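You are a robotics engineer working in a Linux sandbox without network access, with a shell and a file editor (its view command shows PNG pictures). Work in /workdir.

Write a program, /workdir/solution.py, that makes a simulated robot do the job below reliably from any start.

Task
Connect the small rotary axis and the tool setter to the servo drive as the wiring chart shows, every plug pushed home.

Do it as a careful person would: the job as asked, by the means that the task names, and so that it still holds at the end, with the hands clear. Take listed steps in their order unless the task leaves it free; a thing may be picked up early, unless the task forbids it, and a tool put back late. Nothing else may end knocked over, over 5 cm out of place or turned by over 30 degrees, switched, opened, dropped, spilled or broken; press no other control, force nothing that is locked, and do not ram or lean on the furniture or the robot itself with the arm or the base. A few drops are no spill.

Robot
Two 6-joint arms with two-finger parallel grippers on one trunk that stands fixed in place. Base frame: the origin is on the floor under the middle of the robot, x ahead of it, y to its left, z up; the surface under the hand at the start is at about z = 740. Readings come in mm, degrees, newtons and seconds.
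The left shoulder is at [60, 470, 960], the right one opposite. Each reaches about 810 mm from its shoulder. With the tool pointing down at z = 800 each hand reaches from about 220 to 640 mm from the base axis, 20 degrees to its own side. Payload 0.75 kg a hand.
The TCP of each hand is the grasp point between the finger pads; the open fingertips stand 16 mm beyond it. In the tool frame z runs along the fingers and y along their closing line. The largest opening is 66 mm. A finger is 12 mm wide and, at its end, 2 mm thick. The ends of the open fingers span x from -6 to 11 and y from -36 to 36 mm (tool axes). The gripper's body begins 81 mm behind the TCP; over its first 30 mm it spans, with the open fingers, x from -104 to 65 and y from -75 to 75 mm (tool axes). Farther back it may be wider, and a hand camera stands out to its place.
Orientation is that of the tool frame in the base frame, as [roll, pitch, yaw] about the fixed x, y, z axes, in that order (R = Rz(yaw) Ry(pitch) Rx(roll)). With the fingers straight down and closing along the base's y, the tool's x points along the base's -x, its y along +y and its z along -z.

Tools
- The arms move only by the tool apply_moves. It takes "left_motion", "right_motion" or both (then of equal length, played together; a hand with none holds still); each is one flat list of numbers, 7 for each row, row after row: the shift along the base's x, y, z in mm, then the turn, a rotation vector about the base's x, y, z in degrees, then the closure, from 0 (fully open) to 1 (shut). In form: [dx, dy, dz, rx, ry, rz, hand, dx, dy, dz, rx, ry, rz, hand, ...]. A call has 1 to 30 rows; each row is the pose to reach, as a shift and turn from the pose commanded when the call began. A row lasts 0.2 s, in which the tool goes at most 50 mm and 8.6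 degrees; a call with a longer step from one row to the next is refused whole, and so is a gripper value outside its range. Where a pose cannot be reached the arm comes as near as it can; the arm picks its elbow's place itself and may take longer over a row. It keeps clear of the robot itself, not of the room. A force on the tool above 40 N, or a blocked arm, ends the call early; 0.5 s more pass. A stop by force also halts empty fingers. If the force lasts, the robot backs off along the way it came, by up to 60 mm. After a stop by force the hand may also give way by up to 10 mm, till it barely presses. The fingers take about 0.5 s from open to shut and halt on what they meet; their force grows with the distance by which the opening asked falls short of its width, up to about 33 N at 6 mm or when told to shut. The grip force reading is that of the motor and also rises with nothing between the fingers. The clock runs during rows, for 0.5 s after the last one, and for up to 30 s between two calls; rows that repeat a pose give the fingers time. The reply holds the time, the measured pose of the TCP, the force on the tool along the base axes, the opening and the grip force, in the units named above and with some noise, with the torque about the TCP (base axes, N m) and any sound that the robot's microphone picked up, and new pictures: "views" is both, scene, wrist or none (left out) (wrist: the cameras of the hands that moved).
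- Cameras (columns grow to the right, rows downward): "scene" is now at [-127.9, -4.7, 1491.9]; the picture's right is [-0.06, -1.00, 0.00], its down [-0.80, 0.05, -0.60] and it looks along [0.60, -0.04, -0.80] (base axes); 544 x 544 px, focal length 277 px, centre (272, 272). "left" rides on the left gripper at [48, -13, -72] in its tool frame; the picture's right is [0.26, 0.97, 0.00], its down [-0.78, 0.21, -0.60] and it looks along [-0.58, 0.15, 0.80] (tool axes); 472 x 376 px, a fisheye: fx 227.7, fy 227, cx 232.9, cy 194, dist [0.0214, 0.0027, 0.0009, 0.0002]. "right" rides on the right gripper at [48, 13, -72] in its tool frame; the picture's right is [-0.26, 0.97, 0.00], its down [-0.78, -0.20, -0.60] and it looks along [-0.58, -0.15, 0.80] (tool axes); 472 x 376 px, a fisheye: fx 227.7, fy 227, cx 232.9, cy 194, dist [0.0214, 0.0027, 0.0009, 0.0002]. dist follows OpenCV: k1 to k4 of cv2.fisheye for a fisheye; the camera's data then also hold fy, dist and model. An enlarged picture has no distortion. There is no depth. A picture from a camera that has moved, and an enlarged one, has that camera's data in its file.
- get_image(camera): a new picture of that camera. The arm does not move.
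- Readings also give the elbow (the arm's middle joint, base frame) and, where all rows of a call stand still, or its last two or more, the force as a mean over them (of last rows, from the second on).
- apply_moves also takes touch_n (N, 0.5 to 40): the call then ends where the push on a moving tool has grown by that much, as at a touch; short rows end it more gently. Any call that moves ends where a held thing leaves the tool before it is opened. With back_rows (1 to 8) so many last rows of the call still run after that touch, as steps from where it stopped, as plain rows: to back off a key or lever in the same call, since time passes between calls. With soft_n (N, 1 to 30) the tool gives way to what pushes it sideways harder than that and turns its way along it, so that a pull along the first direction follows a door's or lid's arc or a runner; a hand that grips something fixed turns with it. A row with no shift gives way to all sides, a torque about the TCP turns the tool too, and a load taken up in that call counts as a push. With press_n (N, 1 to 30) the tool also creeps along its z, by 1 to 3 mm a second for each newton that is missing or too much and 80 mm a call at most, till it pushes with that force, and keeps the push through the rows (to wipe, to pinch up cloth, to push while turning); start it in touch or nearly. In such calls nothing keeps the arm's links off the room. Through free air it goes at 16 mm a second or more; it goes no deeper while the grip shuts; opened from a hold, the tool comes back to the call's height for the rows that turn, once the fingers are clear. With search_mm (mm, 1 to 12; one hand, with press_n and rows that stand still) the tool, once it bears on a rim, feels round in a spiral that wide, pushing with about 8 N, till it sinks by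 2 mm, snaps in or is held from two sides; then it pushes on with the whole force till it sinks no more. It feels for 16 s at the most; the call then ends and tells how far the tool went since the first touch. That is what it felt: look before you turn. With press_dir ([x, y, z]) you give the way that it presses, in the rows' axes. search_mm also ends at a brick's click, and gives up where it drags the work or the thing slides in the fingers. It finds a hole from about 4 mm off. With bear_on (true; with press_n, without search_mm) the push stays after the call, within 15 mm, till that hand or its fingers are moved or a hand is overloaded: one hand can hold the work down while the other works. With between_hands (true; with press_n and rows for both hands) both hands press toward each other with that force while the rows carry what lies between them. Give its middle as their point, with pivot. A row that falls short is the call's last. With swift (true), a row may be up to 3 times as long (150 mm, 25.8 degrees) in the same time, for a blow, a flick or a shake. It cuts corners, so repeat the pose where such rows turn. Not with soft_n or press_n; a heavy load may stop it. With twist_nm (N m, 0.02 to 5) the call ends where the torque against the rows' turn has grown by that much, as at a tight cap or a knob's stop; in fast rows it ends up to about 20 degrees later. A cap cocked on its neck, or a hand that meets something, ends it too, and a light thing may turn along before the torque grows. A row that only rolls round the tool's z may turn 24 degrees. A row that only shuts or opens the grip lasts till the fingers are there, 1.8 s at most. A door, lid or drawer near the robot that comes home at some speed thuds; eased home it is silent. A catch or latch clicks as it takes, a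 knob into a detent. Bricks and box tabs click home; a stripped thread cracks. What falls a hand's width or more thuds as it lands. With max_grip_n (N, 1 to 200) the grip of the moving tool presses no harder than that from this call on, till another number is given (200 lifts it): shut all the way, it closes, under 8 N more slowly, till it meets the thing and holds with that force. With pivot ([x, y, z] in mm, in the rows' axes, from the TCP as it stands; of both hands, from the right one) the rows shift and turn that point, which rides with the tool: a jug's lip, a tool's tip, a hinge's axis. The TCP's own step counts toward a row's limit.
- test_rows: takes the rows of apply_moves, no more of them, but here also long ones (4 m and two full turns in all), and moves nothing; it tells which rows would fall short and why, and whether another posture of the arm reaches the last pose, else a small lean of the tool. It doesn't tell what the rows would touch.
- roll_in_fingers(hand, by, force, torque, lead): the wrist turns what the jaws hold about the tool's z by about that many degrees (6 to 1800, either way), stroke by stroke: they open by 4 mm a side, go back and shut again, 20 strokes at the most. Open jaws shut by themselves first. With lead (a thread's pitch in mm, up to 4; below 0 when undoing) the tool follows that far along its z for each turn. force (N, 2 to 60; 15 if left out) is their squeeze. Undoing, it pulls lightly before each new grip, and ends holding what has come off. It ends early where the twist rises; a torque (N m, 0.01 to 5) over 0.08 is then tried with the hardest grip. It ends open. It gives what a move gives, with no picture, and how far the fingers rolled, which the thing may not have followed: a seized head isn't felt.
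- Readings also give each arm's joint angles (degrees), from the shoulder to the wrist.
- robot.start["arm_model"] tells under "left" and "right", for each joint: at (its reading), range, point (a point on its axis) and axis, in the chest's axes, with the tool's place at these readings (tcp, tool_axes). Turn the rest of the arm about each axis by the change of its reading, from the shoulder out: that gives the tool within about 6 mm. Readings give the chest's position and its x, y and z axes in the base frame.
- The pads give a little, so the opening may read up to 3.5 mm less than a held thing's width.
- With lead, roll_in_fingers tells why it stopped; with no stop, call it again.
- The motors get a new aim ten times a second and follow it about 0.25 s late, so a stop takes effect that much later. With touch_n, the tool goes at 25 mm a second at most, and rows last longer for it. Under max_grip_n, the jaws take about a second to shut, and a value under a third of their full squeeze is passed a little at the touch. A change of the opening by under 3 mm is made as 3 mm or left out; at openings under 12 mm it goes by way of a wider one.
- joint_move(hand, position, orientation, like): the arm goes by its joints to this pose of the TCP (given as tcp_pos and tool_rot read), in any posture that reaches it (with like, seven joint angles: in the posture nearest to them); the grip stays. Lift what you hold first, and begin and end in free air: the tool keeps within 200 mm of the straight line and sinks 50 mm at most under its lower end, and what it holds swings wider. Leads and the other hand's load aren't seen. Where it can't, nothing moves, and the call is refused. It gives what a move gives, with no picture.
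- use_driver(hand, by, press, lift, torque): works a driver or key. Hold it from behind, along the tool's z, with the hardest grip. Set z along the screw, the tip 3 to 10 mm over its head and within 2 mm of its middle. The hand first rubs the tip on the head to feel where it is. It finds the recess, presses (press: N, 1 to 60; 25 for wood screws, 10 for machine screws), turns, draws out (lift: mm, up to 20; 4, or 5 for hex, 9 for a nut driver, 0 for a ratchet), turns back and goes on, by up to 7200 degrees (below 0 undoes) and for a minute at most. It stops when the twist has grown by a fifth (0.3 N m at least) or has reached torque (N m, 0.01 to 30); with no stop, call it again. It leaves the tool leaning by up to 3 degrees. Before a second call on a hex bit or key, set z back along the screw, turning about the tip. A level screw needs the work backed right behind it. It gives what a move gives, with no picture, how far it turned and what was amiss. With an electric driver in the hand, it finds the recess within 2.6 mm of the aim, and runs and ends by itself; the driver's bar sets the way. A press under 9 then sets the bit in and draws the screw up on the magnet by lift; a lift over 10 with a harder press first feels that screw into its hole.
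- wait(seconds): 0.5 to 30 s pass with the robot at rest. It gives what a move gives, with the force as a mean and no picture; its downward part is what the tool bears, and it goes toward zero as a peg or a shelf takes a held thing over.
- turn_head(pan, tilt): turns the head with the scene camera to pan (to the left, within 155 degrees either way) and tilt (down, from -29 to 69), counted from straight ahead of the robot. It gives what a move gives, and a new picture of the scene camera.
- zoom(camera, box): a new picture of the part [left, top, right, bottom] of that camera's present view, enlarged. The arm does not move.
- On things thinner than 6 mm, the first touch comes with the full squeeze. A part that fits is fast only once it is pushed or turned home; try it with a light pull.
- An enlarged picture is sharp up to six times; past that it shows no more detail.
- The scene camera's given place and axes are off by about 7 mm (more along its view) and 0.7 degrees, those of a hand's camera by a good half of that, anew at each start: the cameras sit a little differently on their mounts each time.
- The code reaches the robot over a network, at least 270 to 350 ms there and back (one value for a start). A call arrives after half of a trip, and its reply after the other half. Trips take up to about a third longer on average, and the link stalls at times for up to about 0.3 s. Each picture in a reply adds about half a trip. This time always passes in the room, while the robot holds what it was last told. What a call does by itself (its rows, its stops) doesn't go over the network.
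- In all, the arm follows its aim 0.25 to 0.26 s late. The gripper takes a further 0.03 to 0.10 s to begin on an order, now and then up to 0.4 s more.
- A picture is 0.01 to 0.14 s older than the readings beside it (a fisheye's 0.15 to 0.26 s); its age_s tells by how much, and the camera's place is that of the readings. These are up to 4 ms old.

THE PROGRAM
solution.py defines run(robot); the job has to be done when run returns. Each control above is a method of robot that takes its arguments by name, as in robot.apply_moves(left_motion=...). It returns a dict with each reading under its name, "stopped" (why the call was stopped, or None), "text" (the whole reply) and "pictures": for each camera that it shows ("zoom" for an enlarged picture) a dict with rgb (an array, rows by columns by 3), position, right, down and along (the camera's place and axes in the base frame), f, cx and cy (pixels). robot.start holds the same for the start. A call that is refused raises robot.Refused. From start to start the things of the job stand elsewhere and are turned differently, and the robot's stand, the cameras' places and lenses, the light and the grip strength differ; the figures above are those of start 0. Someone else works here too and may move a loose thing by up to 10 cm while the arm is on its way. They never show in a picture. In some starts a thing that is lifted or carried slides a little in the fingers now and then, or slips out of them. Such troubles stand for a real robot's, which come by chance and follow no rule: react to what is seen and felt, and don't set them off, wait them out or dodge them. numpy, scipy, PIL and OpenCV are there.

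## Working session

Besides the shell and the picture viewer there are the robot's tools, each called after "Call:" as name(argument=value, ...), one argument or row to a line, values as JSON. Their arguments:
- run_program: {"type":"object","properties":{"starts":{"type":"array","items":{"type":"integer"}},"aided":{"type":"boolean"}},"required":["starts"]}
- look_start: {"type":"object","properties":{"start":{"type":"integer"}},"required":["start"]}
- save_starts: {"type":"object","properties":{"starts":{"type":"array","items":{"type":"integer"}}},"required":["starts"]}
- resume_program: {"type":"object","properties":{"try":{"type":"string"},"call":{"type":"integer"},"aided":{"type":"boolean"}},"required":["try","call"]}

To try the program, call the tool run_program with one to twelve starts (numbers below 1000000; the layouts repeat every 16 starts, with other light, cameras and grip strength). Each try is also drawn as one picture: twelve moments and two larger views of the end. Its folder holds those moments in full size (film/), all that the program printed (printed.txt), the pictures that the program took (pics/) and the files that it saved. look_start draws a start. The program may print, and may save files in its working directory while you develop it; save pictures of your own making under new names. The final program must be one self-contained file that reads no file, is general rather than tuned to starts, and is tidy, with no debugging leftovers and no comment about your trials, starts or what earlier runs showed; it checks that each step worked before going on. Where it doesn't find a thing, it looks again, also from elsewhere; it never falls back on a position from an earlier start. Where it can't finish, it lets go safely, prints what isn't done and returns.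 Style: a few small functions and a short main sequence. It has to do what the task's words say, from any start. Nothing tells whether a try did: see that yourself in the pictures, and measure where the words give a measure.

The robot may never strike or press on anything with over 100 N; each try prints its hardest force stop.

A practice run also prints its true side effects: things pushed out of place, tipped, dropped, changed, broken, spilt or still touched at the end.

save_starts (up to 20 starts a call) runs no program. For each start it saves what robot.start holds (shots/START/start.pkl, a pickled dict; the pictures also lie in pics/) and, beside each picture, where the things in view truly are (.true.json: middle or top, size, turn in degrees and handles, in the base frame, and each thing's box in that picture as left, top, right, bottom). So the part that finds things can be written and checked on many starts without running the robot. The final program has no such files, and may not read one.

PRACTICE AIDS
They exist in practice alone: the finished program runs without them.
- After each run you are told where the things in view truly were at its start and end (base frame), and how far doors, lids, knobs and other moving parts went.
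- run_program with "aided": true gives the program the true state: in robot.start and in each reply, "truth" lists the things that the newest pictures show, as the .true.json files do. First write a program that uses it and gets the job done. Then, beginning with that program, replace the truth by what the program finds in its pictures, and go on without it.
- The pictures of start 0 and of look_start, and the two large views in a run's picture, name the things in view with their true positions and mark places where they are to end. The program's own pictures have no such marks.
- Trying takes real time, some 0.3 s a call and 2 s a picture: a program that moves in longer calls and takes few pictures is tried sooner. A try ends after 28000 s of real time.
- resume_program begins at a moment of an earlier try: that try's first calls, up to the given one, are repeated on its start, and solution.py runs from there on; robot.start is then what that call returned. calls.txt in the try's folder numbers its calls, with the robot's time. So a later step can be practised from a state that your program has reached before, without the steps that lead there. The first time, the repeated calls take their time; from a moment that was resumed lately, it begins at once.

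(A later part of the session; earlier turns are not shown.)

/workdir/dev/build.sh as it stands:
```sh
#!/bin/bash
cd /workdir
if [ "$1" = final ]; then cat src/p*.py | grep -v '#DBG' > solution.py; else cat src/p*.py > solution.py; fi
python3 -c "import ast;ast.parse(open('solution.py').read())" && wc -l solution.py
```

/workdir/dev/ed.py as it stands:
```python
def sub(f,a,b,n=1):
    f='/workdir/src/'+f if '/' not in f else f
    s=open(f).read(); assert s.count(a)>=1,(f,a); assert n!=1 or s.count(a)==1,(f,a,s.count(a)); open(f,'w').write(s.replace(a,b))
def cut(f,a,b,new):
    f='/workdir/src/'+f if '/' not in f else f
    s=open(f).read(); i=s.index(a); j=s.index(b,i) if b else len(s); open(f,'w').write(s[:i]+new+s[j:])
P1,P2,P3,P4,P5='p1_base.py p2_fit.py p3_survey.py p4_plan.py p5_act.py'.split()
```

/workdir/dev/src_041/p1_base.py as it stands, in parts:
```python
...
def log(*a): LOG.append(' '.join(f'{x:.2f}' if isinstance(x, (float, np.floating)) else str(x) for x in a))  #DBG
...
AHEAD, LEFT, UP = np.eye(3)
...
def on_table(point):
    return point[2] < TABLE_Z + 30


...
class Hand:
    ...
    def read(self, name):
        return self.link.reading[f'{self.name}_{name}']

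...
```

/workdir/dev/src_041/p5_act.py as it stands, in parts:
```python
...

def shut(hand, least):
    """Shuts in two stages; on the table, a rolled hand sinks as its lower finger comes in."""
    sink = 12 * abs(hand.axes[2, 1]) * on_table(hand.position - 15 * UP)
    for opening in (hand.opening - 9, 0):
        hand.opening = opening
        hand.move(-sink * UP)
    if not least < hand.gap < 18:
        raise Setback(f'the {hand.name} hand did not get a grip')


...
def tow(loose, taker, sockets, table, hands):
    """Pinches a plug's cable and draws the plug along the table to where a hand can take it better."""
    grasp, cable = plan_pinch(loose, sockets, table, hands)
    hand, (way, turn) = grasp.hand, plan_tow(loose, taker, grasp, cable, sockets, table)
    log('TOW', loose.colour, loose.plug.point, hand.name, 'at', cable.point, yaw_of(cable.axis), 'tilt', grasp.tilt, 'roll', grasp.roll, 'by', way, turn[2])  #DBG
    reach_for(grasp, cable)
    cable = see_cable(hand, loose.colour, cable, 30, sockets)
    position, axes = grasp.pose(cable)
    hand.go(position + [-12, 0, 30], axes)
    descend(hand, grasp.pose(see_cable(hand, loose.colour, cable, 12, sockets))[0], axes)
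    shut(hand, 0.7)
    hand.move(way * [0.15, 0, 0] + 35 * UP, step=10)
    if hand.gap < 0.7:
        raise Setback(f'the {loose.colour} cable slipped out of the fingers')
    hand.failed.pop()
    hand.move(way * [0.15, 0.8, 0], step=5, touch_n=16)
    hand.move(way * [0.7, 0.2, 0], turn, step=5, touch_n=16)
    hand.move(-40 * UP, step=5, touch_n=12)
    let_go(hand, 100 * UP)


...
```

View /workdir/runs/042_start175/film.png

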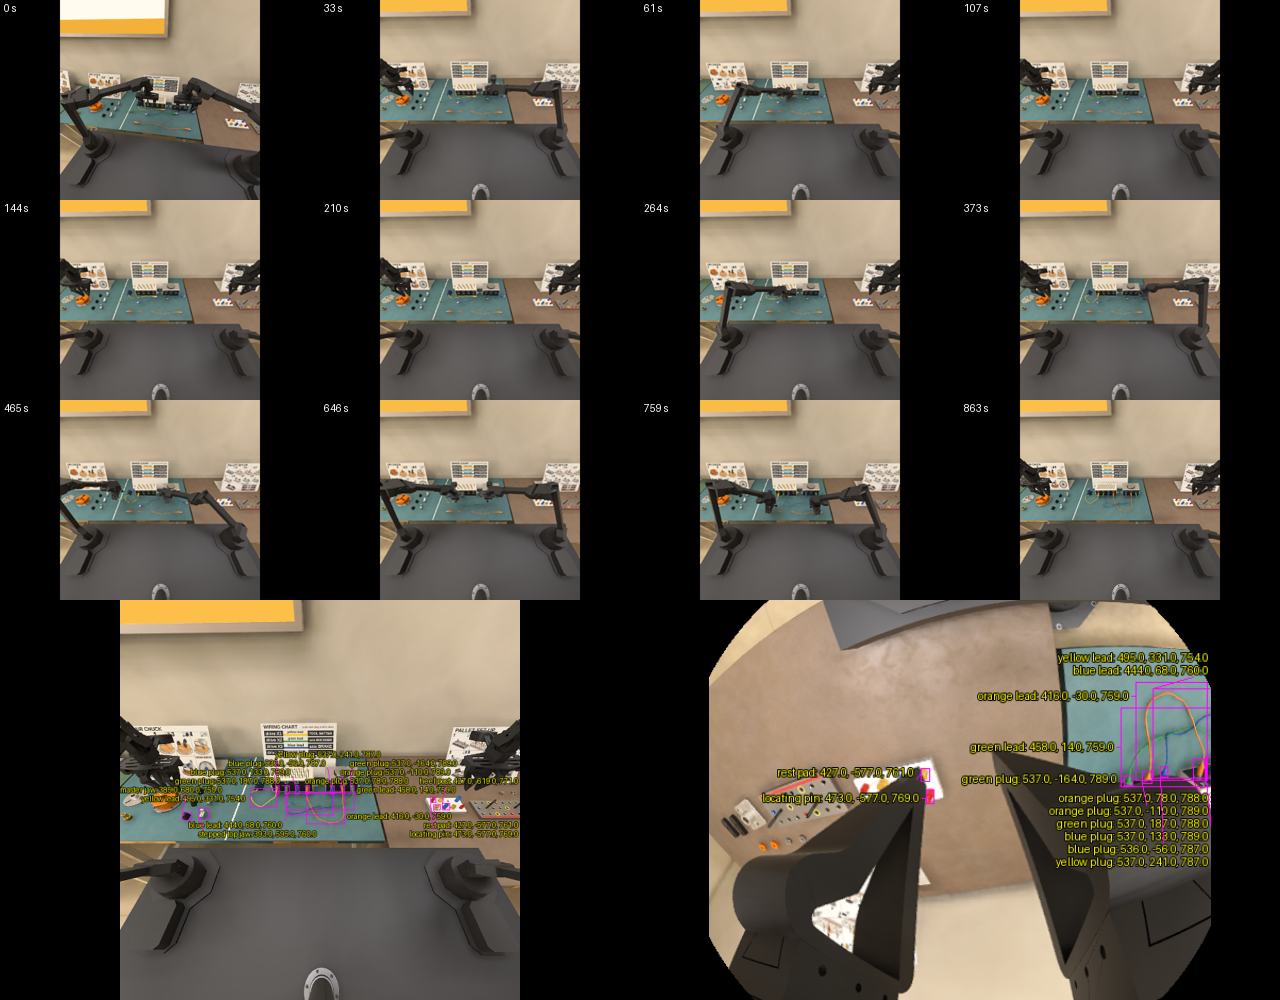

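```bash
cd /workdir; cat > dev/t97.py <<'E'
import glob,re,sys,numpy as np
rows=[]
for f in sorted(sum((glob.glob(f'runs/{p}_start*/log.txt') for p in sys.argv[1:]),[])):
    L=open(f).read().split('\n')
    for i,l in enumerate(L):
        if l.startswith('TOW'):
            tilt,roll=[int(x) for x in re.search(r'tilt (\S+) roll (\S+)',l).groups()]
            plug,at=[np.array(x.split(),float) for x in re.findall(r'\[(.*?)\]',l)[:2]]
            mv=[]
            for m in L[i+1:]:
                if m.startswith(('SETBACK','TOW','PLUG','  sockets')): break
                if m.startswith('    '):
                    p=np.array(re.search(r' p \[(.*?)\]',m).group(1).split(),float); F=np.array(re.search(r' F \[(.*?)\]',m).group(1).split(),float)
                    mv.append((p[2],F[2],float(re.search(r'gap (\S+)',m).group(1))))
            k=[j for j,v in enumerate(mv) if v[2]<13]
            if not k: continue
            k=k[0]
            rows.append((f[5:-8],l.split()[1],tilt,roll,round(np.linalg.norm(plug-at)),'z',*[round(v[0]-mv[k-1][0],1) for v in mv[k:k+2]],'F',*[v[1] for v in mv[k-1:k+2]],'gap',mv[min(k+1,len(mv)-1)][2],m[:50] if m.startswith('SETB') else ''))
for r in sorted(rows,key=lambda r:abs(r[3])): print(*r)
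E
python3 dev/t97.py 037 038 039 040 | awk '{r=$4<0?-$4:$4; n[r]++; if($0~/grip|slipped/) b[r]++} END{for(k in n) print k,n[k],b[k]+0}' | sort -n; python3 dev/t97.py 038 039 040 | awk '$4>=12||$4<=-12' | cut -c1-130
```

```text
0 27 4
6 9 0
12 11 0
18 25 4
24 30 0
30 7 0
038_start121 blue 30 12 100 z 0.1 0.8 F 0.0 1.7 1.4 gap 2.3 
038_start122 blue 15 -12 58 z 0.0 0.1 F 4.1 0.3 1.0 gap 2.5 
039_start139 blue 0 12 44 z 0.0 -0.2 F 4.7 -0.7 2.3 gap 2.0 
040_start121 green 0 -12 45 z -0.2 -1.0 F 6.0 0.5 1.1 gap 1.6 
040_start154 blue 0 12 72 z 0.1 0.1 F 7.6 0.6 1.1 gap 2.7 
040_start157 orange 0 12 44 z -0.1 0.2 F 5.2 -0.1 0.8 gap 2.0 
040_start159 green 30 12 72 z -0.8 -1.0 F 5.6 3.3 1.8 gap 3.0 
040_start159 green 15 12 113 z 0.0 -0.1 F 9.1 0.3 0.7 gap 2.7 
038_start112 blue 15 18 100 z -1.4 -2.5 F 7.8 9.2 11.1 gap 2.6 
038_start114 blue 0 18 44 z -0.1 -0.2 F 8.8 0.9 1.7 gap 2.2 
038_start118 yellow 15 18 44 z -0.6 -0.6 F 6.2 0.0 0.7 gap 5.2 
038_start118 blue 0 -18 44 z 0.4 0.1 F 5.3 0.9 4.5 gap 6.6 
038_start119 green 15 18 100 z -1.6 -1.3 F 4.3 6.7 0.9 gap 2.5 
038_start121 yellow 0 18 86 z -0.7 -1.0 F 6.1 -0.3 1.4 gap 2.9 
038_start130 blue 0 18 45 z 0.1 -0.7 F 5.0 1.1 2.6 gap 2.4 
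039_start121 yellow 0 18 86 z 0.0 0.1 F 4.8 0.9 0.5 gap 2.4 
039_start64 blue 15 18 99 z -1.2 -1.3 F 1.7 6.5 1.0 gap 2.5 
039_start77 yellow 0 18 44 z -0.7 -1.7 F 2.2 1.1 1.1 gap 2.3 
039_start82 blue 0 18 44 z 0.1 -1.0 F 7.3 1.1 0.7 gap 2.3 
039_start85 blue 15 -18 44 z -0.1 -0.1 F 3.1 -0.1 2.0 gap 2.5 
040_start121 yellow 0 18 86 z -0.8 -0.9 F 0.5 0.5 0.7 gap 2.8 
040_start150 yellow 15 18 45 z -0.3 0.2 F 5.1 0.8 1.3 gap 2.4 
040_start150 blue 0 -18 44 z 0.2 -0.1 F 8.9 0.9 5.0 gap 6.6 
040_start151 green 15 18 114 z 0.1 0.5 F 2.1 1.2 3.4 gap 0.0 SETBACK the left hand did not get a grip
040_start151 green 0 -18 86 z -1.3 -1.5 F 5.1 4.9 0.6 gap 2.6 
040_start153 yellow 0 18 86 z 0.1 0.3 F 4.8 0.4 0.3 gap 0.0 SETBACK the left hand did not get a grip
040_start153 yellow 0 -18 86 z 0.1 0.7 F 6.2 0.7 1.2 gap 0.0 SETBACK the left hand did not get a grip
040_start153 yellow 15 18 86 z 0.2 0.0 F 6.3 1.2 1.0 gap 0.0 SETBACK the left hand did not get a grip
040_start155 blue 0 18 45 z -0.6 -1.7 F 5.3 1.3 -0.2 gap 2.2 
038_start112 orange 0 -24 44 z 0.1 -2.2 F 5.1 0.4 2.0 gap 2.6 
038_start114 blue 0 -24 45 z 0.2 -3.0 F 5.9 0.9 3.8 gap 2.2 
038_start116 blue 30 -24 45 z -0.7 -2.0 F 3.3 0.2 0.8 gap 2.2 
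038_start122 yellow 0 24 44 z -2.1 -2.1 F 4.4 8.3 3.2 gap 5.5 
038_start124 yellow 0 24 45 z 0.4 -1.0 F 3.1 0.8 1.2 gap 2.7 
038_start127 blue 0 24 44 z 0.1 -1.2 F 3.5 1.6 2.2 gap 2.2 
038_start130 blue 0 -24 44 z 0.4 -3.3 F 6.8 0.5 3.3 gap 2.4 
039_start101 blue 0 -24 45 z 0.1 -3.5 F 8.6 1.7 3.0 gap 2.2 
039_start139 yellow 15 24 45 z 0.7 -2.2 F 6.6 1.0 1.3 gap 3.0 
039_start140 yellow 0 24 45 z 0.3 -2.0 F 4.3 0.3 1.7 gap 2.2 
039_start143 blue 0 -24 45 z -1.9 -1.7 F 3.9 3.0 3.3 gap 5.3 
039_start148 blue 15 -24 44 z 0.0 -3.3 F 4.0 0.8 3.0 gap 2.3 
039_start148 blue 0 24 45 z 0.1 -2.0 F 6.8 1.0 2.2 gap 2.7 
039_start64 orange 0 -24 44 z 0.4 -2.3 F 6.2 0.3 1.9 gap 2.0 
039_start69 blue 0 24 45 z 0.0 -1.1 F 3.2 0.4 2.3 gap 2.2 
039_start82 blue 0 -24 44 z -0.6 -3.3 F 7.0 1.6 5.3 gap 1.8 
039_start85 blue 0 -24 45 z 0.4 -3.4 F 6.3 1.3 5.9 gap 2.8 
040_start150 blue 0 -24 45 z 1.1 -0.9 F 5.5 1.5 4.8 gap 5.1 
040_start154 yellow 0 24 45 z 0.1 -0.8 F 3.4 0.6 2.6 gap 5.4 
040_start155 yellow 15 24 45 z 0.1 -1.7 F 4.4 0.8 1.4 gap 2.6 
040_start156 yellow 0 24 45 z -0.2 -1.4 F 2.7 -0.4 0.6 gap 2.2 
040_start85 blue 0 -24 44 z 0.7 -3.5 F 9.2 1.6 6.8 gap 2.5 
038_start127 yellow 0 30 45 z -2.1 -1.7 F 7.2 6.1 2.2 gap 2.2 
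039_start101 blue 0 30 45 z 0.7 -3.7 F 4.4 0.4 2.8 gap 2.9 
039_start143 yellow 15 30 44 z -0.2 -1.7 F 0.4 0.2 2.3 gap 2.6 
040_start159 yellow 15 30 45 z -1.0 -3.0 F 3.9 1.8 1.7 gap 2.7 
040_start85 blue 0 30 45 z 0.7 -3.7 F 4.2 1.2 2.1 gap 2.8 
```

```bash
cd /workdir; python3 dev/t97.py 036 037 038 039 040 | awk '$4==0' | cut -c1-130 | tail -32; cp -r src dev/src_042; python3 - <<'E'
import sys; sys.path.insert(0,'dev')
from ed import *
sub(P5,'''def shut(hand, least):
    """Shuts in two stages; on the table, a rolled hand sinks as its lower finger comes in."""
    sink = 12 * abs(hand.axes[2, 1]) * on_table(hand.position - 15 * UP)''','''def shut(hand, least, lowest_sink=0):
    """Shuts in two stages; on the table, a rolled hand sinks as its lower finger comes in."""
    sink = max(12 * abs(hand.axes[2, 1]), lowest_sink) * on_table(hand.position - 15 * UP)''')
sub(P5,"    shut(hand, 0.7)\n","    shut(hand, 0.7, min(abs(grasp.roll) / 3, 6))\n")
E
dev/build.sh
```

```text
036_start91 orange 15 0 99 z -0.2 -0.2 F 1.4 1.1 0.2 gap 2.5 
036_start91 orange 0 0 44 z 0.0 1.3 F 3.5 -0.1 0.2 gap 2.3 
036_start94 blue 30 0 155 z 0.0 -0.2 F 9.3 9.1 12.2 gap 2.4 
036_start94 blue 15 0 44 z 0.0 0.0 F 7.7 7.7 9.8 gap 2.9 
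036_start95 green 30 0 84 z -0.3 -0.4 F 2.4 1.9 0.2 gap 2.8 
037_start103 green 30 0 44 z -0.1 -0.2 F 2.8 2.8 1.8 gap 2.1 
037_start103 green 0 0 6 z 0.1 0.1 F 6.1 1.8 1.5 gap 0.0 SETBACK the right hand did not get a grip
037_start103 blue 0 0 142 z 0.2 0.2 F 4.8 1.4 3.1 gap 0.0 SETBACK the right hand did not get a grip
037_start103 green 0 0 14 z 0.0 0.1 F -0.4 0.1 -0.4 gap 0.0 SETBACK the right hand did not get a grip
037_start107 green 30 0 99 z 0.3 0.3 F 3.7 3.2 4.2 gap 2.2 
037_start107 orange 15 0 98 z 0.1 0.1 F 2.4 -0.7 0.5 gap 2.9 
037_start107 blue 15 0 58 z 0.1 0.1 F 8.4 3.0 -1.0 gap 2.9 
037_start89 blue 0 0 58 z 0.1 0.3 F 5.4 1.8 0.1 gap 0.0 SETBACK the left hand did not get a grip
037_start93 blue 0 0 72 z 0.1 0.1 F 8.1 0.9 0.3 gap 2.3 
037_start96 orange 0 0 44 z -0.1 -0.1 F 4.3 -0.3 2.5 gap 5.2 
037_start96 blue 0 0 106 z 0.2 0.7 F 1.1 0.1 0.0 gap 2.5 
037_start96 blue 0 0 98 z -0.1 0.6 F -0.6 0.5 0.7 gap 2.0 
037_start98 orange 0 0 58 z 0.2 0.2 F 1.9 1.7 -0.5 gap 2.3 
038_start110 green 30 0 93 z 0.0 -0.2 F 5.2 0.8 -0.3 gap 2.5 
038_start112 orange 0 0 100 z 0.1 0.1 F 3.4 -0.4 1.5 gap 3.1 
038_start114 blue 30 0 44 z 0.1 0.2 F 4.8 1.4 0.8 gap 2.5 
038_start116 blue 30 0 252 z 0.0 0.2 F 1.9 0.7 0.0 gap 2.2 
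038_start119 green 30 0 44 z -0.1 -0.1 F 2.2 1.6 1.1 gap 5.3 
038_start121 blue 0 0 58 z 0.1 0.2 F 2.8 0.9 1.0 gap 1.9 
039_start121 blue 15 0 86 z 0.5 0.6 F 5.5 0.7 1.1 gap 2.8 
039_start64 orange 0 0 58 z 0.1 0.1 F 5.7 0.0 0.8 gap 1.6 
040_start121 blue 0 0 86 z 0.1 0.1 F 2.3 0.3 0.4 gap 1.9 
040_start155 green 30 0 86 z 0.5 0.7 F 4.9 3.4 3.1 gap 2.3 
040_start155 orange 15 0 113 z 0.1 0.2 F 4.7 -0.2 0.2 gap 2.8 
040_start157 orange 0 0 44 z 0.1 0.3 F 0.4 0.3 1.4 gap 2.0 
040_start157 blue 0 0 72 z 0.4 0.7 F 1.2 0.2 0.1 gap 2.2 
040_start159 green 30 0 84 z 0.0 -0.2 F 3.9 3.4 1.8 gap 2.7 
1329 solution.py
```

```bash
cd /workdir; cat > dev/t98.py <<'E'
import glob,re,sys,numpy as np
rows=[]
for f in sorted(sum((glob.glob(f'runs/{p}_start*/log.txt') for p in sys.argv[1:]),[])):
    L=open(f).read().split('\n')
    for i,l in enumerate(L):
        if l.startswith('PLUG'): roll=int(l.split()[-1])
        if l.startswith('  gripped'):
            mv=[m for m in L[i-8:i] if m.startswith('    ')][-3:]
            z=[float(re.search(r' p \[(.*?)\]',m).group(1).split()[2]) for m in mv]; F=[float(re.search(r' F \[(.*?)\]',m).group(1).split()[2]) for m in mv]
            rows.append((abs(roll),z[2]-z[0],*F,float(re.search(r'\[(.*?)\]',l).group(1).split()[2])))
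r=np.array(rows); np.set_printoptions(precision=1,suppress=True)
for k in (0,6,12,18): print(k,(r[:,0]==k).sum(),r[r[:,0]==k].mean(0),r[r[:,0]==k].max(0))
E
python3 dev/t98.py 037 038 039 040
```

```text
0 252 [0.  0.4 4.  0.6 0.5 9.4] [ 0.   2.9 10.2  4.6  7.3 13.7]
6 34 [ 6.   0.3  3.9  0.5  0.9 10.5] [ 6.   2.6  8.9  6.2  6.8 15.7]
12 39 [12.  -0.3  3.3  1.   3.1 11.3] [12.   1.3 10.2  5.8  8.3 14.8]
18 45 [18.  -0.4  3.3  1.4  4.1 13. ] [18.   0.8  8.9  6.5 14.9 15.1]
```

```bash
cd /workdir; cp dev/src_042/*.py src/; python3 - <<'E'
import sys; sys.path.insert(0,'dev')
from ed import *
sub(P5,"sink = 12 * abs(hand.axes[2, 1]) * on_table","sink = min(20 * abs(hand.axes[2, 1]), 6) * on_table")
E
diff -r src dev/src_042; dev/build.sh
```

```text
diff -r src/p5_act.py dev/src_042/p5_act.py
52c52
<     sink = min(20 * abs(hand.axes[2, 1]), 6) * on_table(hand.position - 15 * UP)
---
>     sink = 12 * abs(hand.axes[2, 1]) * on_table(hand.position - 15 * UP)
1329 solution.py
```

Call:
run_program(
  starts=[153,175,176,183,151,184,185,187,189,190,191,192],
  aided=true,
)

```text
start 153: the program ran to its end; ended at 708 s after 409 calls; force stops 0; side effects: none; picture: runs/043_start153/film.png
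truly, at the start (base frame, mm): orange lead middle [261.0, 28.0, 743.0]; orange plug middle [272.0, 270.0, 748.0], turned -3.0 degrees; orange plug middle [250.0, -214.0, 748.0], turned -3.0 degrees; green lead middle [404.0, 100.0, 744.0]; green plug middle [359.0, 333.0, 748.0], turned 18.0 degrees; green plug middle [456.0, -130.0, 748.0], turned 12.0 degrees; blue lead middle [414.0, -4.0, 743.0]; blue plug middle [407.0, 232.0, 748.0], turned 8.0 degrees; blue plug middle [399.0, -242.0, 748.0], turned 0.0 degrees; yellow lead middle [467.0, 194.0, 744.0]; yellow plug middle [448.0, 23.0, 748.0], turned -6.0 degrees
truly, at the end (base frame, mm): orange lead middle [368.0, -68.0, 760.0]; orange plug middle [487.0, 30.0, 789.0], turned -97.0 degrees; orange plug middle [487.0, -160.0, 789.0], turned 66.0 degrees; green lead middle [407.0, -42.0, 758.0]; green plug middle [487.0, 137.0, 788.0], turned -93.0 degrees; green plug middle [487.0, -214.0, 788.0], turned 91.0 degrees; blue lead middle [368.0, -28.0, 759.0]; blue plug middle [487.0, 83.0, 788.0], turned -90.0 degrees; blue plug middle [487.0, -106.0, 789.0], turned 84.0 degrees; yellow lead middle [438.0, 232.0, 756.0]; yellow plug middle [486.0, 190.0, 787.0], turned 96.0 degrees; stepped top jaw middle [343.0, 545.0, 760.0], turned 3.0 degrees; stepped top jaw middle [428.0, 545.0, 760.0], turned -4.0 degrees; master jaw middle [335.0, 630.0, 759.0], turned -6.0 degrees; rest pad middle [377.0, -627.0, 761.0], turned -90.0 degrees; master jaw middle [420.0, 630.0, 759.0], turned 7.0 degrees
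the left hand did not get a grip
the left hand did not get a grip
another lead lies over the blue plug
All seven plugs are home.

start 175: the program ran to its end; ended at 672 s after 366 calls; force stops 0; side effects: none; picture: runs/043_start175/film.png
truly, at the start (base frame, mm): orange lead middle [341.0, 65.0, 743.0]; orange plug middle [346.0, 307.0, 748.0], turned -1.0 degrees; orange plug middle [336.0, -178.0, 748.0], turned -1.0 degrees; green lead middle [493.0, 180.0, 743.0]; green plug middle [476.0, 422.0, 748.0], turned 4.0 degrees; green plug middle [507.0, -61.0, 748.0], turned 6.0 degrees; blue lead middle [501.0, -6.0, 744.0]; blue plug middle [458.0, 227.0, 748.0], turned 5.0 degrees; blue plug middle [541.0, -242.0, 748.0], turned 10.0 degrees; yellow lead middle [533.0, 243.0, 744.0]; yellow plug middle [545.0, 72.0, 748.0], turned 0.0 degrees
truly, at the end (base frame, mm): orange lead middle [416.0, -30.0, 759.0]; orange plug middle [537.0, 79.0, 787.0], turned -82.0 degrees; orange plug middle [537.0, -110.0, 789.0], turned 84.0 degrees; green lead middle [451.0, 9.0, 763.0]; green plug middle [537.0, 187.0, 787.0], turned -90.0 degrees; green plug middle [537.0, -164.0, 789.0], turned -89.0 degrees; blue lead middle [426.0, 43.0, 755.0]; blue plug middle [537.0, 133.0, 789.0], turned 98.0 degrees; blue plug middle [537.0, -56.0, 789.0], turned 88.0 degrees; yellow lead middle [481.0, 315.0, 754.0]; yellow plug middle [537.0, 241.0, 788.0], turned 87.0 degrees; rest pad middle [427.0, -577.0, 761.0], turned -90.0 degrees; stepped top jaw middle [393.0, 595.0, 760.0], turned 3.0 degrees; heel post middle [427.0, -619.0, 771.0], turned -90.0 degrees; locating pin middle [473.0, -577.0, 769.0], turned -90.0 degrees; master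 jaw middle [385.0, 680.0, 759.0], turned -6.0 degrees
All seven plugs are home.

start 176: the program ran to its end; ended at 732 s after 451 calls; force stops 0; side effects: none; picture: runs/043_start176/film.png
truly, at the start (base frame, mm): orange lead middle [417.0, -2.0, 744.0]; orange plug middle [360.0, 233.0, 748.0], turned 15.0 degrees; orange plug middle [477.0, -235.0, 748.0], turned 8.0 degrees; green lead middle [337.0, -83.0, 743.0]; green plug middle [323.0, 159.0, 748.0], turned 3.0 degrees; green plug middle [352.0, -325.0, 748.0], turned 3.0 degrees; blue lead middle [453.0, -103.0, 743.0]; blue plug middle [460.0, 137.0, 748.0], turned 3.0 degrees; blue plug middle [447.0, -343.0, 748.0], turned 2.0 degrees; yellow lead middle [455.0, 131.0, 744.0]; yellow plug middle [471.0, -29.0, 751.0], turned 66.0 degrees
truly, at the end (base frame, mm): orange lead middle [388.0, -142.0, 757.0]; orange plug middle [487.0, -70.0, 788.0], turned -92.0 degrees; orange plug middle [487.0, -260.0, 788.0], turned 82.0 degrees; green lead middle [400.0, -142.0, 764.0]; green plug middle [487.0, 37.0, 788.0], turned -90.0 degrees; green plug middle [486.0, -314.0, 788.0], turned 93.0 degrees; blue lead middle [415.0, -114.0, 757.0]; blue plug middle [487.0, -16.0, 788.0], turned -94.0 degrees; blue plug middle [486.0, -206.0, 787.0], turned 92.0 degrees; yellow lead middle [437.0, 174.0, 755.0]; yellow plug middle [486.0, 91.0, 789.0], turned 81.0 degrees; stepped top jaw middle [343.0, 445.0, 760.0], turned 3.0 degrees; master jaw middle [335.0, 530.0, 759.0], turned -6.0 degrees; stepped top jaw middle [428.0, 445.0, 760.0], turned -4.0 degrees; master jaw middle [420.0, 530.0, 759.0], turned 7.0 degrees; rest pad middle [377.0, -727.0, 761.0], turned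 -90.0 degrees
the blue cable slipped out of the fingers
All seven plugs are home.

start 183: the program ran to its end; ended at 668 s after 388 calls; force stops 0; side effects: none; picture: runs/043_start183/film.png
truly, at the start (base frame, mm): orange lead middle [250.0, -103.0, 743.0]; orange plug middle [240.0, 139.0, 748.0], turned 2.0 degrees; orange plug middle [260.0, -345.0, 748.0], turned 2.0 degrees; green lead middle [451.0, -101.0, 743.0]; green plug middle [471.0, 141.0, 748.0], turned -5.0 degrees; green plug middle [431.0, -343.0, 748.0], turned -5.0 degrees; blue lead middle [352.0, -70.0, 743.0]; blue plug middle [316.0, 170.0, 748.0], turned 8.0 degrees; blue plug middle [388.0, -310.0, 748.0], turned 9.0 degrees; yellow lead middle [449.0, 120.0, 744.0]; yellow plug middle [433.0, -47.0, 748.0], turned -1.0 degrees; wiring chart middle [727.0, -32.0, 873.0], turned -93.0 degrees; stepped top jaw middle [343.0, 445.0, 760.0], turned 3.0 degrees
truly, at the end (base frame, mm): orange lead middle [365.0, -179.0, 763.0]; orange plug middle [487.0, -70.0, 788.0], turned -92.0 degrees; orange plug middle [486.0, -260.0, 788.0], turned 88.0 degrees; green lead middle [418.0, -136.0, 757.0]; green plug middle [487.0, 37.0, 789.0], turned 96.0 degrees; green plug middle [487.0, -314.0, 789.0], turned 89.0 degrees; blue lead middle [367.0, -127.0, 761.0]; blue plug middle [487.0, -16.0, 788.0], turned -94.0 degrees; blue plug middle [487.0, -206.0, 789.0], turned 82.0 degrees; yellow lead middle [435.0, 171.0, 754.0]; yellow plug middle [487.0, 91.0, 788.0], turned 90.0 degrees; stepped top jaw middle [343.0, 445.0, 760.0], turned 3.0 degrees; master jaw middle [335.0, 530.0, 759.0], turned -6.0 degrees; stepped top jaw middle [428.0, 445.0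, 760.0], turned -4.0 degrees; master jaw middle [420.0, 530.0, 759.0], turned 7.0 degrees; master jaw middle [505.0, 530.0, 759.0], turned 0.0 degrees
the left hand did not get a grip
All seven plugs are home.

start 151: the program ran to its end; ended at 601 s after 360 calls; force stops 0; side effects: none; picture: runs/043_start151/film.png
truly, at the start (base frame, mm): orange lead middle [250.0, -103.0, 743.0]; orange plug middle [240.0, 139.0, 748.0], turned 2.0 degrees; orange plug middle [260.0, -345.0, 748.0], turned 2.0 degrees; green lead middle [451.0, -101.0, 743.0]; green plug middle [471.0, 141.0, 748.0], turned -5.0 degrees; green plug middle [431.0, -343.0, 748.0], turned -5.0 degrees; blue lead middle [352.0, -70.0, 743.0]; blue plug middle [316.0, 170.0, 748.0], turned 8.0 degrees; blue plug middle [388.0, -310.0, 748.0], turned 9.0 degrees; yellow lead middle [449.0, 120.0, 744.0]; yellow plug middle [433.0, -47.0, 748.0], turned -1.0 degrees
truly, at the end (base frame, mm): orange lead middle [364.0, -173.0, 762.0]; orange plug middle [487.0, -70.0, 787.0], turned -92.0 degrees; orange plug middle [487.0, -260.0, 788.0], turned 91.0 degrees; green lead middle [422.0, -136.0, 757.0]; green plug middle [487.0, 37.0, 789.0], turned -95.0 degrees; green plug middle [488.0, -314.0, 788.0], turned 90.0 degrees; blue lead middle [367.0, -127.0, 759.0]; blue plug middle [487.0, -16.0, 788.0], turned -92.0 degrees; blue plug middle [487.0, -206.0, 787.0], turned 97.0 degrees; yellow lead middle [434.0, 172.0, 753.0]; yellow plug middle [487.0, 91.0, 788.0], turned 93.0 degrees; stepped top jaw middle [343.0, 445.0, 760.0], turned 3.0 degrees; master jaw middle [335.0, 530.0, 759.0], turned -6.0 degrees; stepped top jaw middle [428.0, 445.0,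 760.0], turned -4.0 degrees; master jaw middle [420.0, 530.0, 759.0], turned 7.0 degrees; master jaw middle [505.0, 530.0, 759.0], turned 0.0 degrees
All seven plugs are home.

start 184: the program ran to its end; ended at 472 s after 284 calls; force stops 0; side effects: none; picture: runs/043_start184/film.png
truly, at the start (base frame, mm): orange lead middle [277.0, 121.0, 743.0]; orange plug middle [266.0, 363.0, 748.0], turned 3.0 degrees; orange plug middle [287.0, -122.0, 748.0], turned 2.0 degrees; green lead middle [291.0, 12.0, 744.0]; green plug middle [327.0, 250.0, 748.0], turned -9.0 degrees; green plug middle [249.0, -225.0, 748.0], turned -6.0 degrees; blue lead middle [356.0, -28.0, 743.0]; blue plug middle [373.0, 214.0, 748.0], turned -4.0 degrees; blue plug middle [338.0, -270.0, 748.0], turned -4.0 degrees; yellow lead middle [462.0, 220.0, 744.0]; yellow plug middle [464.0, 55.0, 748.0], turned -6.0 degrees; stepped top jaw middle [343.0, 545.0, 760.0], turned 3.0 degrees; wiring chart middle [731.0, -3.0, 873.0], turned -91.0 degrees; stepped top jaw middle [428.0, 545.0, 760.0], turned -4.0 degrees
truly, at the end (base frame, mm): orange lead middle [367.0, -74.0, 760.0]; orange plug middle [487.0, 29.0, 789.0], turned -95.0 degrees; orange plug middle [487.0, -161.0, 789.0], turned 87.0 degrees; green lead middle [401.0, -42.0, 766.0]; green plug middle [487.0, 137.0, 788.0], turned -91.0 degrees; green plug middle [487.0, -214.0, 789.0], turned 84.0 degrees; blue lead middle [369.0, -26.0, 756.0]; blue plug middle [487.0, 83.0, 789.0], turned -95.0 degrees; blue plug middle [487.0, -106.0, 788.0], turned 88.0 degrees; yellow lead middle [436.0, 271.0, 753.0]; yellow plug middle [487.0, 191.0, 788.0], turned 90.0 degrees; stepped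 top jaw middle [343.0, 545.0, 760.0], turned 3.0 degrees; rest pad middle [377.0, -627.0, 761.0], turned -90.0 degrees; heel post middle [377.0, -669.0, 771.0], turned -90.0 degrees; locating pin middle [423.0, -627.0, 769.0], turned -90.0 degrees; stepped top jaw middle [428.0, 545.0, 760.0], turned -4.0 degrees
All seven plugs are home.

start 185: the program ran to its end; ended at 702 s after 413 calls; force stops 0; side effects: none; picture: runs/043_start185/film.png
truly, at the start (base frame, mm): orange lead middle [261.0, 28.0, 743.0]; orange plug middle [272.0, 270.0, 748.0], turned -3.0 degrees; orange plug middle [250.0, -214.0, 748.0], turned -3.0 degrees; green lead middle [404.0, 100.0, 744.0]; green plug middle [359.0, 333.0, 748.0], turned 18.0 degrees; green plug middle [456.0, -130.0, 748.0], turned 12.0 degrees; blue lead middle [414.0, -4.0, 743.0]; blue plug middle [407.0, 232.0, 748.0], turned 8.0 degrees; blue plug middle [399.0, -242.0, 748.0], turned 0.0 degrees; yellow lead middle [467.0, 194.0, 744.0]; yellow plug middle [448.0, 23.0, 748.0], turned -6.0 degrees; wiring chart middle [730.0, 70.0, 873.0], turned -92.0 degrees
truly, at the end (base frame, mm): orange lead middle [365.0, -79.0, 760.0]; orange plug middle [487.0, 29.0, 789.0], turned -99.0 degrees; orange plug middle [486.0, -160.0, 787.0], turned -103.0 degrees; green lead middle [406.0, -41.0, 757.0]; green plug middle [486.0, 136.0, 789.0], turned -95.0 degrees; green plug middle [487.0, -214.0, 787.0], turned 96.0 degrees; blue lead middle [368.0, -30.0, 760.0]; blue plug middle [487.0, 83.0, 789.0], turned -91.0 degrees; blue plug middle [487.0, -106.0, 788.0], turned 88.0 degrees; yellow lead middle [437.0, 239.0, 757.0]; yellow plug middle [485.0, 191.0, 787.0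], turned 93.0 degrees; stepped top jaw middle [343.0, 545.0, 760.0], turned 3.0 degrees; master jaw middle [335.0, 630.0, 759.0], turned -6.0 degrees; stepped top jaw middle [428.0, 545.0, 760.0], turned -4.0 degrees; rest pad middle [377.0, -627.0, 761.0], turned -90.0 degrees; master jaw middle [420.0, 630.0, 759.0], turned 7.0 degrees
the green plug has moved too far in the fingers
All seven plugs are home.

start 187: the program ran to its end; ended at 637 s after 381 calls; force stops 0; side effects: none; picture: runs/043_start187/film.png
truly, at the start (base frame, mm): orange lead middle [347.0, 172.0, 743.0]; orange plug middle [340.0, 414.0, 748.0], turned 2.0 degrees; orange plug middle [354.0, -71.0, 748.0], turned 2.0 degrees; green lead middle [479.0, 166.0, 743.0]; green plug middle [469.0, 407.0, 748.0], turned 3.0 degrees; green plug middle [497.0, -73.0, 748.0], turned 8.0 degrees; blue lead middle [437.0, 76.0, 743.0]; blue plug middle [371.0, 311.0, 748.0], turned 16.0 degrees; blue plug middle [503.0, -159.0, 748.0], turned 20.0 degrees; yellow lead middle [509.0, 273.0, 747.0]; yellow plug middle [542.0, 116.0, 748.0], turned 15.0 degrees
truly, at the end (base frame, mm): orange lead middle [416.0, -30.0, 759.0]; orange plug middle [537.0, 79.0, 788.0], turned -89.0 degrees; orange plug middle [537.0, -110.0, 788.0], turned 90.0 degrees; green lead middle [450.0, 11.0, 765.0]; green plug middle [537.0, 187.0, 789.0], turned -92.0 degrees; green plug middle [537.0, -164.0, 789.0], turned 81.0 degrees; blue lead middle [420.0, 44.0, 755.0]; blue plug middle [537.0, 133.0, 788.0], turned -89.0 degrees; blue plug middle [537.0, -56.0, 787.0], turned 109.0 degrees; yellow lead middle [480.0, 320.0, 755.0]; yellow plug middle [537.0, 241.0,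 787.0], turned 101.0 degrees; rest pad middle [427.0, -577.0, 761.0], turned -90.0 degrees; stepped top jaw middle [393.0, 595.0, 760.0], turned 3.0 degrees; heel post middle [427.0, -619.0, 771.0], turned -90.0 degrees; locating pin middle [473.0, -577.0, 769.0], turned -90.0 degrees; stepped top jaw middle [478.0, 595.0, 760.0], turned -4.0 degrees
All seven plugs are home.

start 189: the program ran to its end; ended at 1063 s after 644 calls; force stops 0; side effects: none; picture: runs/043_start189/film.png
truly, at the start (base frame, mm): orange lead middle [370.0, 92.0, 744.0]; orange plug middle [367.0, 327.0, 748.0], turned 4.0 degrees; orange plug middle [389.0, -137.0, 748.0], turned 5.0 degrees; green lead middle [314.0, 94.0, 743.0]; green plug middle [319.0, 336.0, 748.0], turned -1.0 degrees; green plug middle [310.0, -149.0, 748.0], turned -1.0 degrees; blue lead middle [358.0, 8.0, 744.0]; blue plug middle [363.0, 245.0, 748.0], turned 0.0 degrees; blue plug middle [350.0, -230.0, 748.0], turned 2.0 degrees; yellow lead middle [406.0, 236.0, 745.0]; yellow plug middle [416.0, 75.0, 748.0], turned 1.0 degrees; wiring chart middle [679.0, 10.0, 873.0], turned -90.0 degrees
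truly, at the end (base frame, mm): orange lead middle [334.0, -30.0, 757.0]; orange plug middle [437.0, 30.0, 789.0], turned -93.0 degrees; orange plug middle [437.0, -160.0, 787.0], turned 98.0 degrees; green lead middle [349.0, -43.0, 769.0]; green plug middle [436.0, 137.0, 789.0], turned -91.0 degrees; green plug middle [437.0, -214.0, 789.0], turned 22.0 degrees; blue lead middle [332.0, -8.0, 758.0]; blue plug middle [437.0, 83.0, 789.0], turned -94.0 degrees; blue plug middle [436.0, -106.0, 788.0], turned 91.0 degrees; yellow lead middle [386.0, 265.0, 754.0]; yellow plug middle [437.0, 190.0, 788.0], turned 92.0 degrees; stepped top jaw middle [293.0, 545.0, 760.0], turned 3.0 degrees; stepped top jaw middle [378.0, 545.0, 760.0], turned -4.0 degrees; rest pad middle [327.0, -627.0, 761.0], turned -90.0 degrees; master jaw middle [285.0, 630.0, 759.0], turned -6.0 degrees; locating pin middle [373.0, -627.0, 769.0], turned -90.0 degrees
the green plug is not where it was
the green plug is not where it was
the green plug is not where it was
the green plug is not where it was
the green plug is not where it was
the green plug is not where it was
the green plug is not where it was
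the green plug is not where it was
All seven plugs are home.

start 190: the program ran to its end; ended at 676 s after 444 calls; force stops 0; side effects: none; picture: runs/043_start190/film.png
truly, at the start (base frame, mm): orange lead middle [291.0, -5.0, 743.0]; orange plug middle [339.0, 233.0, 748.0], turned -11.0 degrees; orange plug middle [244.0, -243.0, 748.0], turned -11.0 degrees; green lead middle [372.0, -6.0, 743.0]; green plug middle [409.0, 232.0, 748.0], turned -6.0 degrees; green plug middle [329.0, -243.0, 748.0], turned -9.0 degrees; blue lead middle [371.0, -114.0, 744.0]; blue plug middle [369.0, 124.0, 748.0], turned -6.0 degrees; blue plug middle [364.0, -355.0, 748.0], turned 0.0 degrees; yellow lead middle [443.0, 143.0, 744.0]; yellow plug middle [435.0, -14.0, 748.0], turned -7.0 degrees; wiring chart middle [729.0, -72.0, 873.0], turned -88.0 degrees
truly, at the end (base frame, mm): orange lead middle [368.0, -154.0, 756.0]; orange plug middle [487.0, -70.0, 787.0], turned -91.0 degrees; orange plug middle [487.0, -260.0, 788.0], turned -94.0 degrees; green lead middle [400.0, -139.0, 766.0]; green plug middle [487.0, 37.0, 788.0], turned 91.0 degrees; green plug middle [487.0, -314.0, 788.0], turned 91.0 degrees; blue lead middle [398.0, -125.0, 757.0]; blue plug middle [487.0, -16.0, 788.0], turned -94.0 degrees; blue plug middle [487.0, -206.0, 788.0], turned 90.0 degrees; yellow lead middle [437.0, 173.0, 754.0]; yellow plug middle [487.0, 91.0, 789.0], turned 87.0 degrees; stepped top jaw middle [343.0, 445.0, 760.0], turned 3.0 degrees; master jaw middle [335.0, 530.0, 759.0], turned -6.0 degrees; stepped top jaw middle [428.0, 445.0, 760.0], turned -4.0 degrees; master jaw middle [420.0, 530.0, 759.0], turned 7.0 degrees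; stepped top jaw middle [513.0, 445.0, 760.0], turned 9.0 degrees
All seven plugs are home.

start 191: the program ran to its end; ended at 696 s after 407 calls; force stops 0; side effects: none; picture: runs/043_start191/film.png
truly, at the start (base frame, mm): orange lead middle [341.0, 65.0, 743.0]; orange plug middle [346.0, 307.0, 748.0], turned -1.0 degrees; orange plug middle [336.0, -178.0, 748.0], turned -1.0 degrees; green lead middle [493.0, 180.0, 743.0]; green plug middle [476.0, 422.0, 748.0], turned 4.0 degrees; green plug middle [507.0, -61.0, 748.0], turned 6.0 degrees; blue lead middle [501.0, -6.0, 744.0]; blue plug middle [458.0, 227.0, 748.0], turned 5.0 degrees; blue plug middle [541.0, -242.0, 748.0], turned 10.0 degrees; yellow lead middle [533.0, 243.0, 744.0]; yellow plug middle [545.0, 72.0, 748.0], turned 0.0 degrees
truly, at the end (base frame, mm): orange lead middle [417.0, -30.0, 759.0]; orange plug middle [537.0, 79.0, 789.0], turned -96.0 degrees; orange plug middle [537.0, -110.0, 788.0], turned 88.0 degrees; green lead middle [457.0, 12.0, 758.0]; green plug middle [537.0, 187.0, 787.0], turned -85.0 degrees; green plug middle [537.0, -164.0, 789.0], turned 88.0 degrees; blue lead middle [452.0, 56.0, 760.0]; blue plug middle [537.0, 133.0, 788.0], turned -87.0 degrees; blue plug middle [536.0, -57.0, 789.0], turned 77.0 degrees; yellow lead middle [479.0, 307.0, 756.0]; yellow plug middle [537.0, 240.0, 789.0], turned -60.0 degrees; rest pad middle [427.0, -577.0, 761.0], turned -90.0 degrees; heel post middle [427.0, -619.0, 771.0], turned -90.0 degrees; stepped top jaw middle [393.0, 595.0, 760.0], turned 3.0 degrees; locating pin middle [473.0, -577.0, 769.0], turned -90.0 degrees; pin holder middle [450.0, -640.0, 748.0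], turned -90.0 degrees
the blue plug has moved too far in the fingers
All seven plugs are home.

start 192: the program ran to its end; ended at 700 s after 448 calls; force stops 0; side effects: none; picture: runs/043_start192/film.png
truly, at the start (base frame, mm): orange lead middle [417.0, -2.0, 744.0]; orange plug middle [360.0, 233.0, 748.0], turned 15.0 degrees; orange plug middle [477.0, -235.0, 748.0], turned 8.0 degrees; green lead middle [337.0, -83.0, 743.0]; green plug middle [323.0, 159.0, 748.0], turned 3.0 degrees; green plug middle [352.0, -325.0, 748.0], turned 3.0 degrees; blue lead middle [453.0, -103.0, 743.0]; blue plug middle [460.0, 137.0, 748.0], turned 3.0 degrees; blue plug middle [447.0, -343.0, 748.0], turned 2.0 degrees; yellow lead middle [455.0, 131.0, 744.0]; yellow plug middle [471.0, -29.0, 751.0], turned 66.0 degrees; wiring chart middle [715.0, -112.0, 873.0], turned -90.0 degrees
truly, at the end (base frame, mm): orange lead middle [370.0, -188.0, 760.0]; orange plug middle [487.0, -70.0, 787.0], turned -91.0 degrees; orange plug middle [486.0, -260.0, 788.0], turned 90.0 degrees; green lead middle [406.0, -137.0, 758.0]; green plug middle [487.0, 38.0, 788.0], turned -93.0 degrees; green plug middle [487.0, -314.0, 788.0], turned 87.0 degrees; blue lead middle [382.0, -121.0, 759.0]; blue plug middle [487.0, -16.0, 788.0], turned -93.0 degrees; blue plug middle [486.0, -206.0, 788.0], turned 89.0 degrees; yellow lead middle [437.0, 174.0, 754.0]; yellow plug middle [487.0, 91.0, 789.0], turned 87.0 degrees; stepped top jaw middle [343.0, 445.0, 760.0], turned 3.0 degrees; master jaw middle [335.0, 530.0, 759.0], turned -6.0 degrees; stepped top jaw middle [428.0, 445.0, 760.0], turned -4.0 degrees; master jaw middle [420.0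, 530.0, 759.0], turned 7.0 degrees; rest pad middle [377.0, -727.0, 761.0], turned -90.0 degrees
All seven plugs are home.
```

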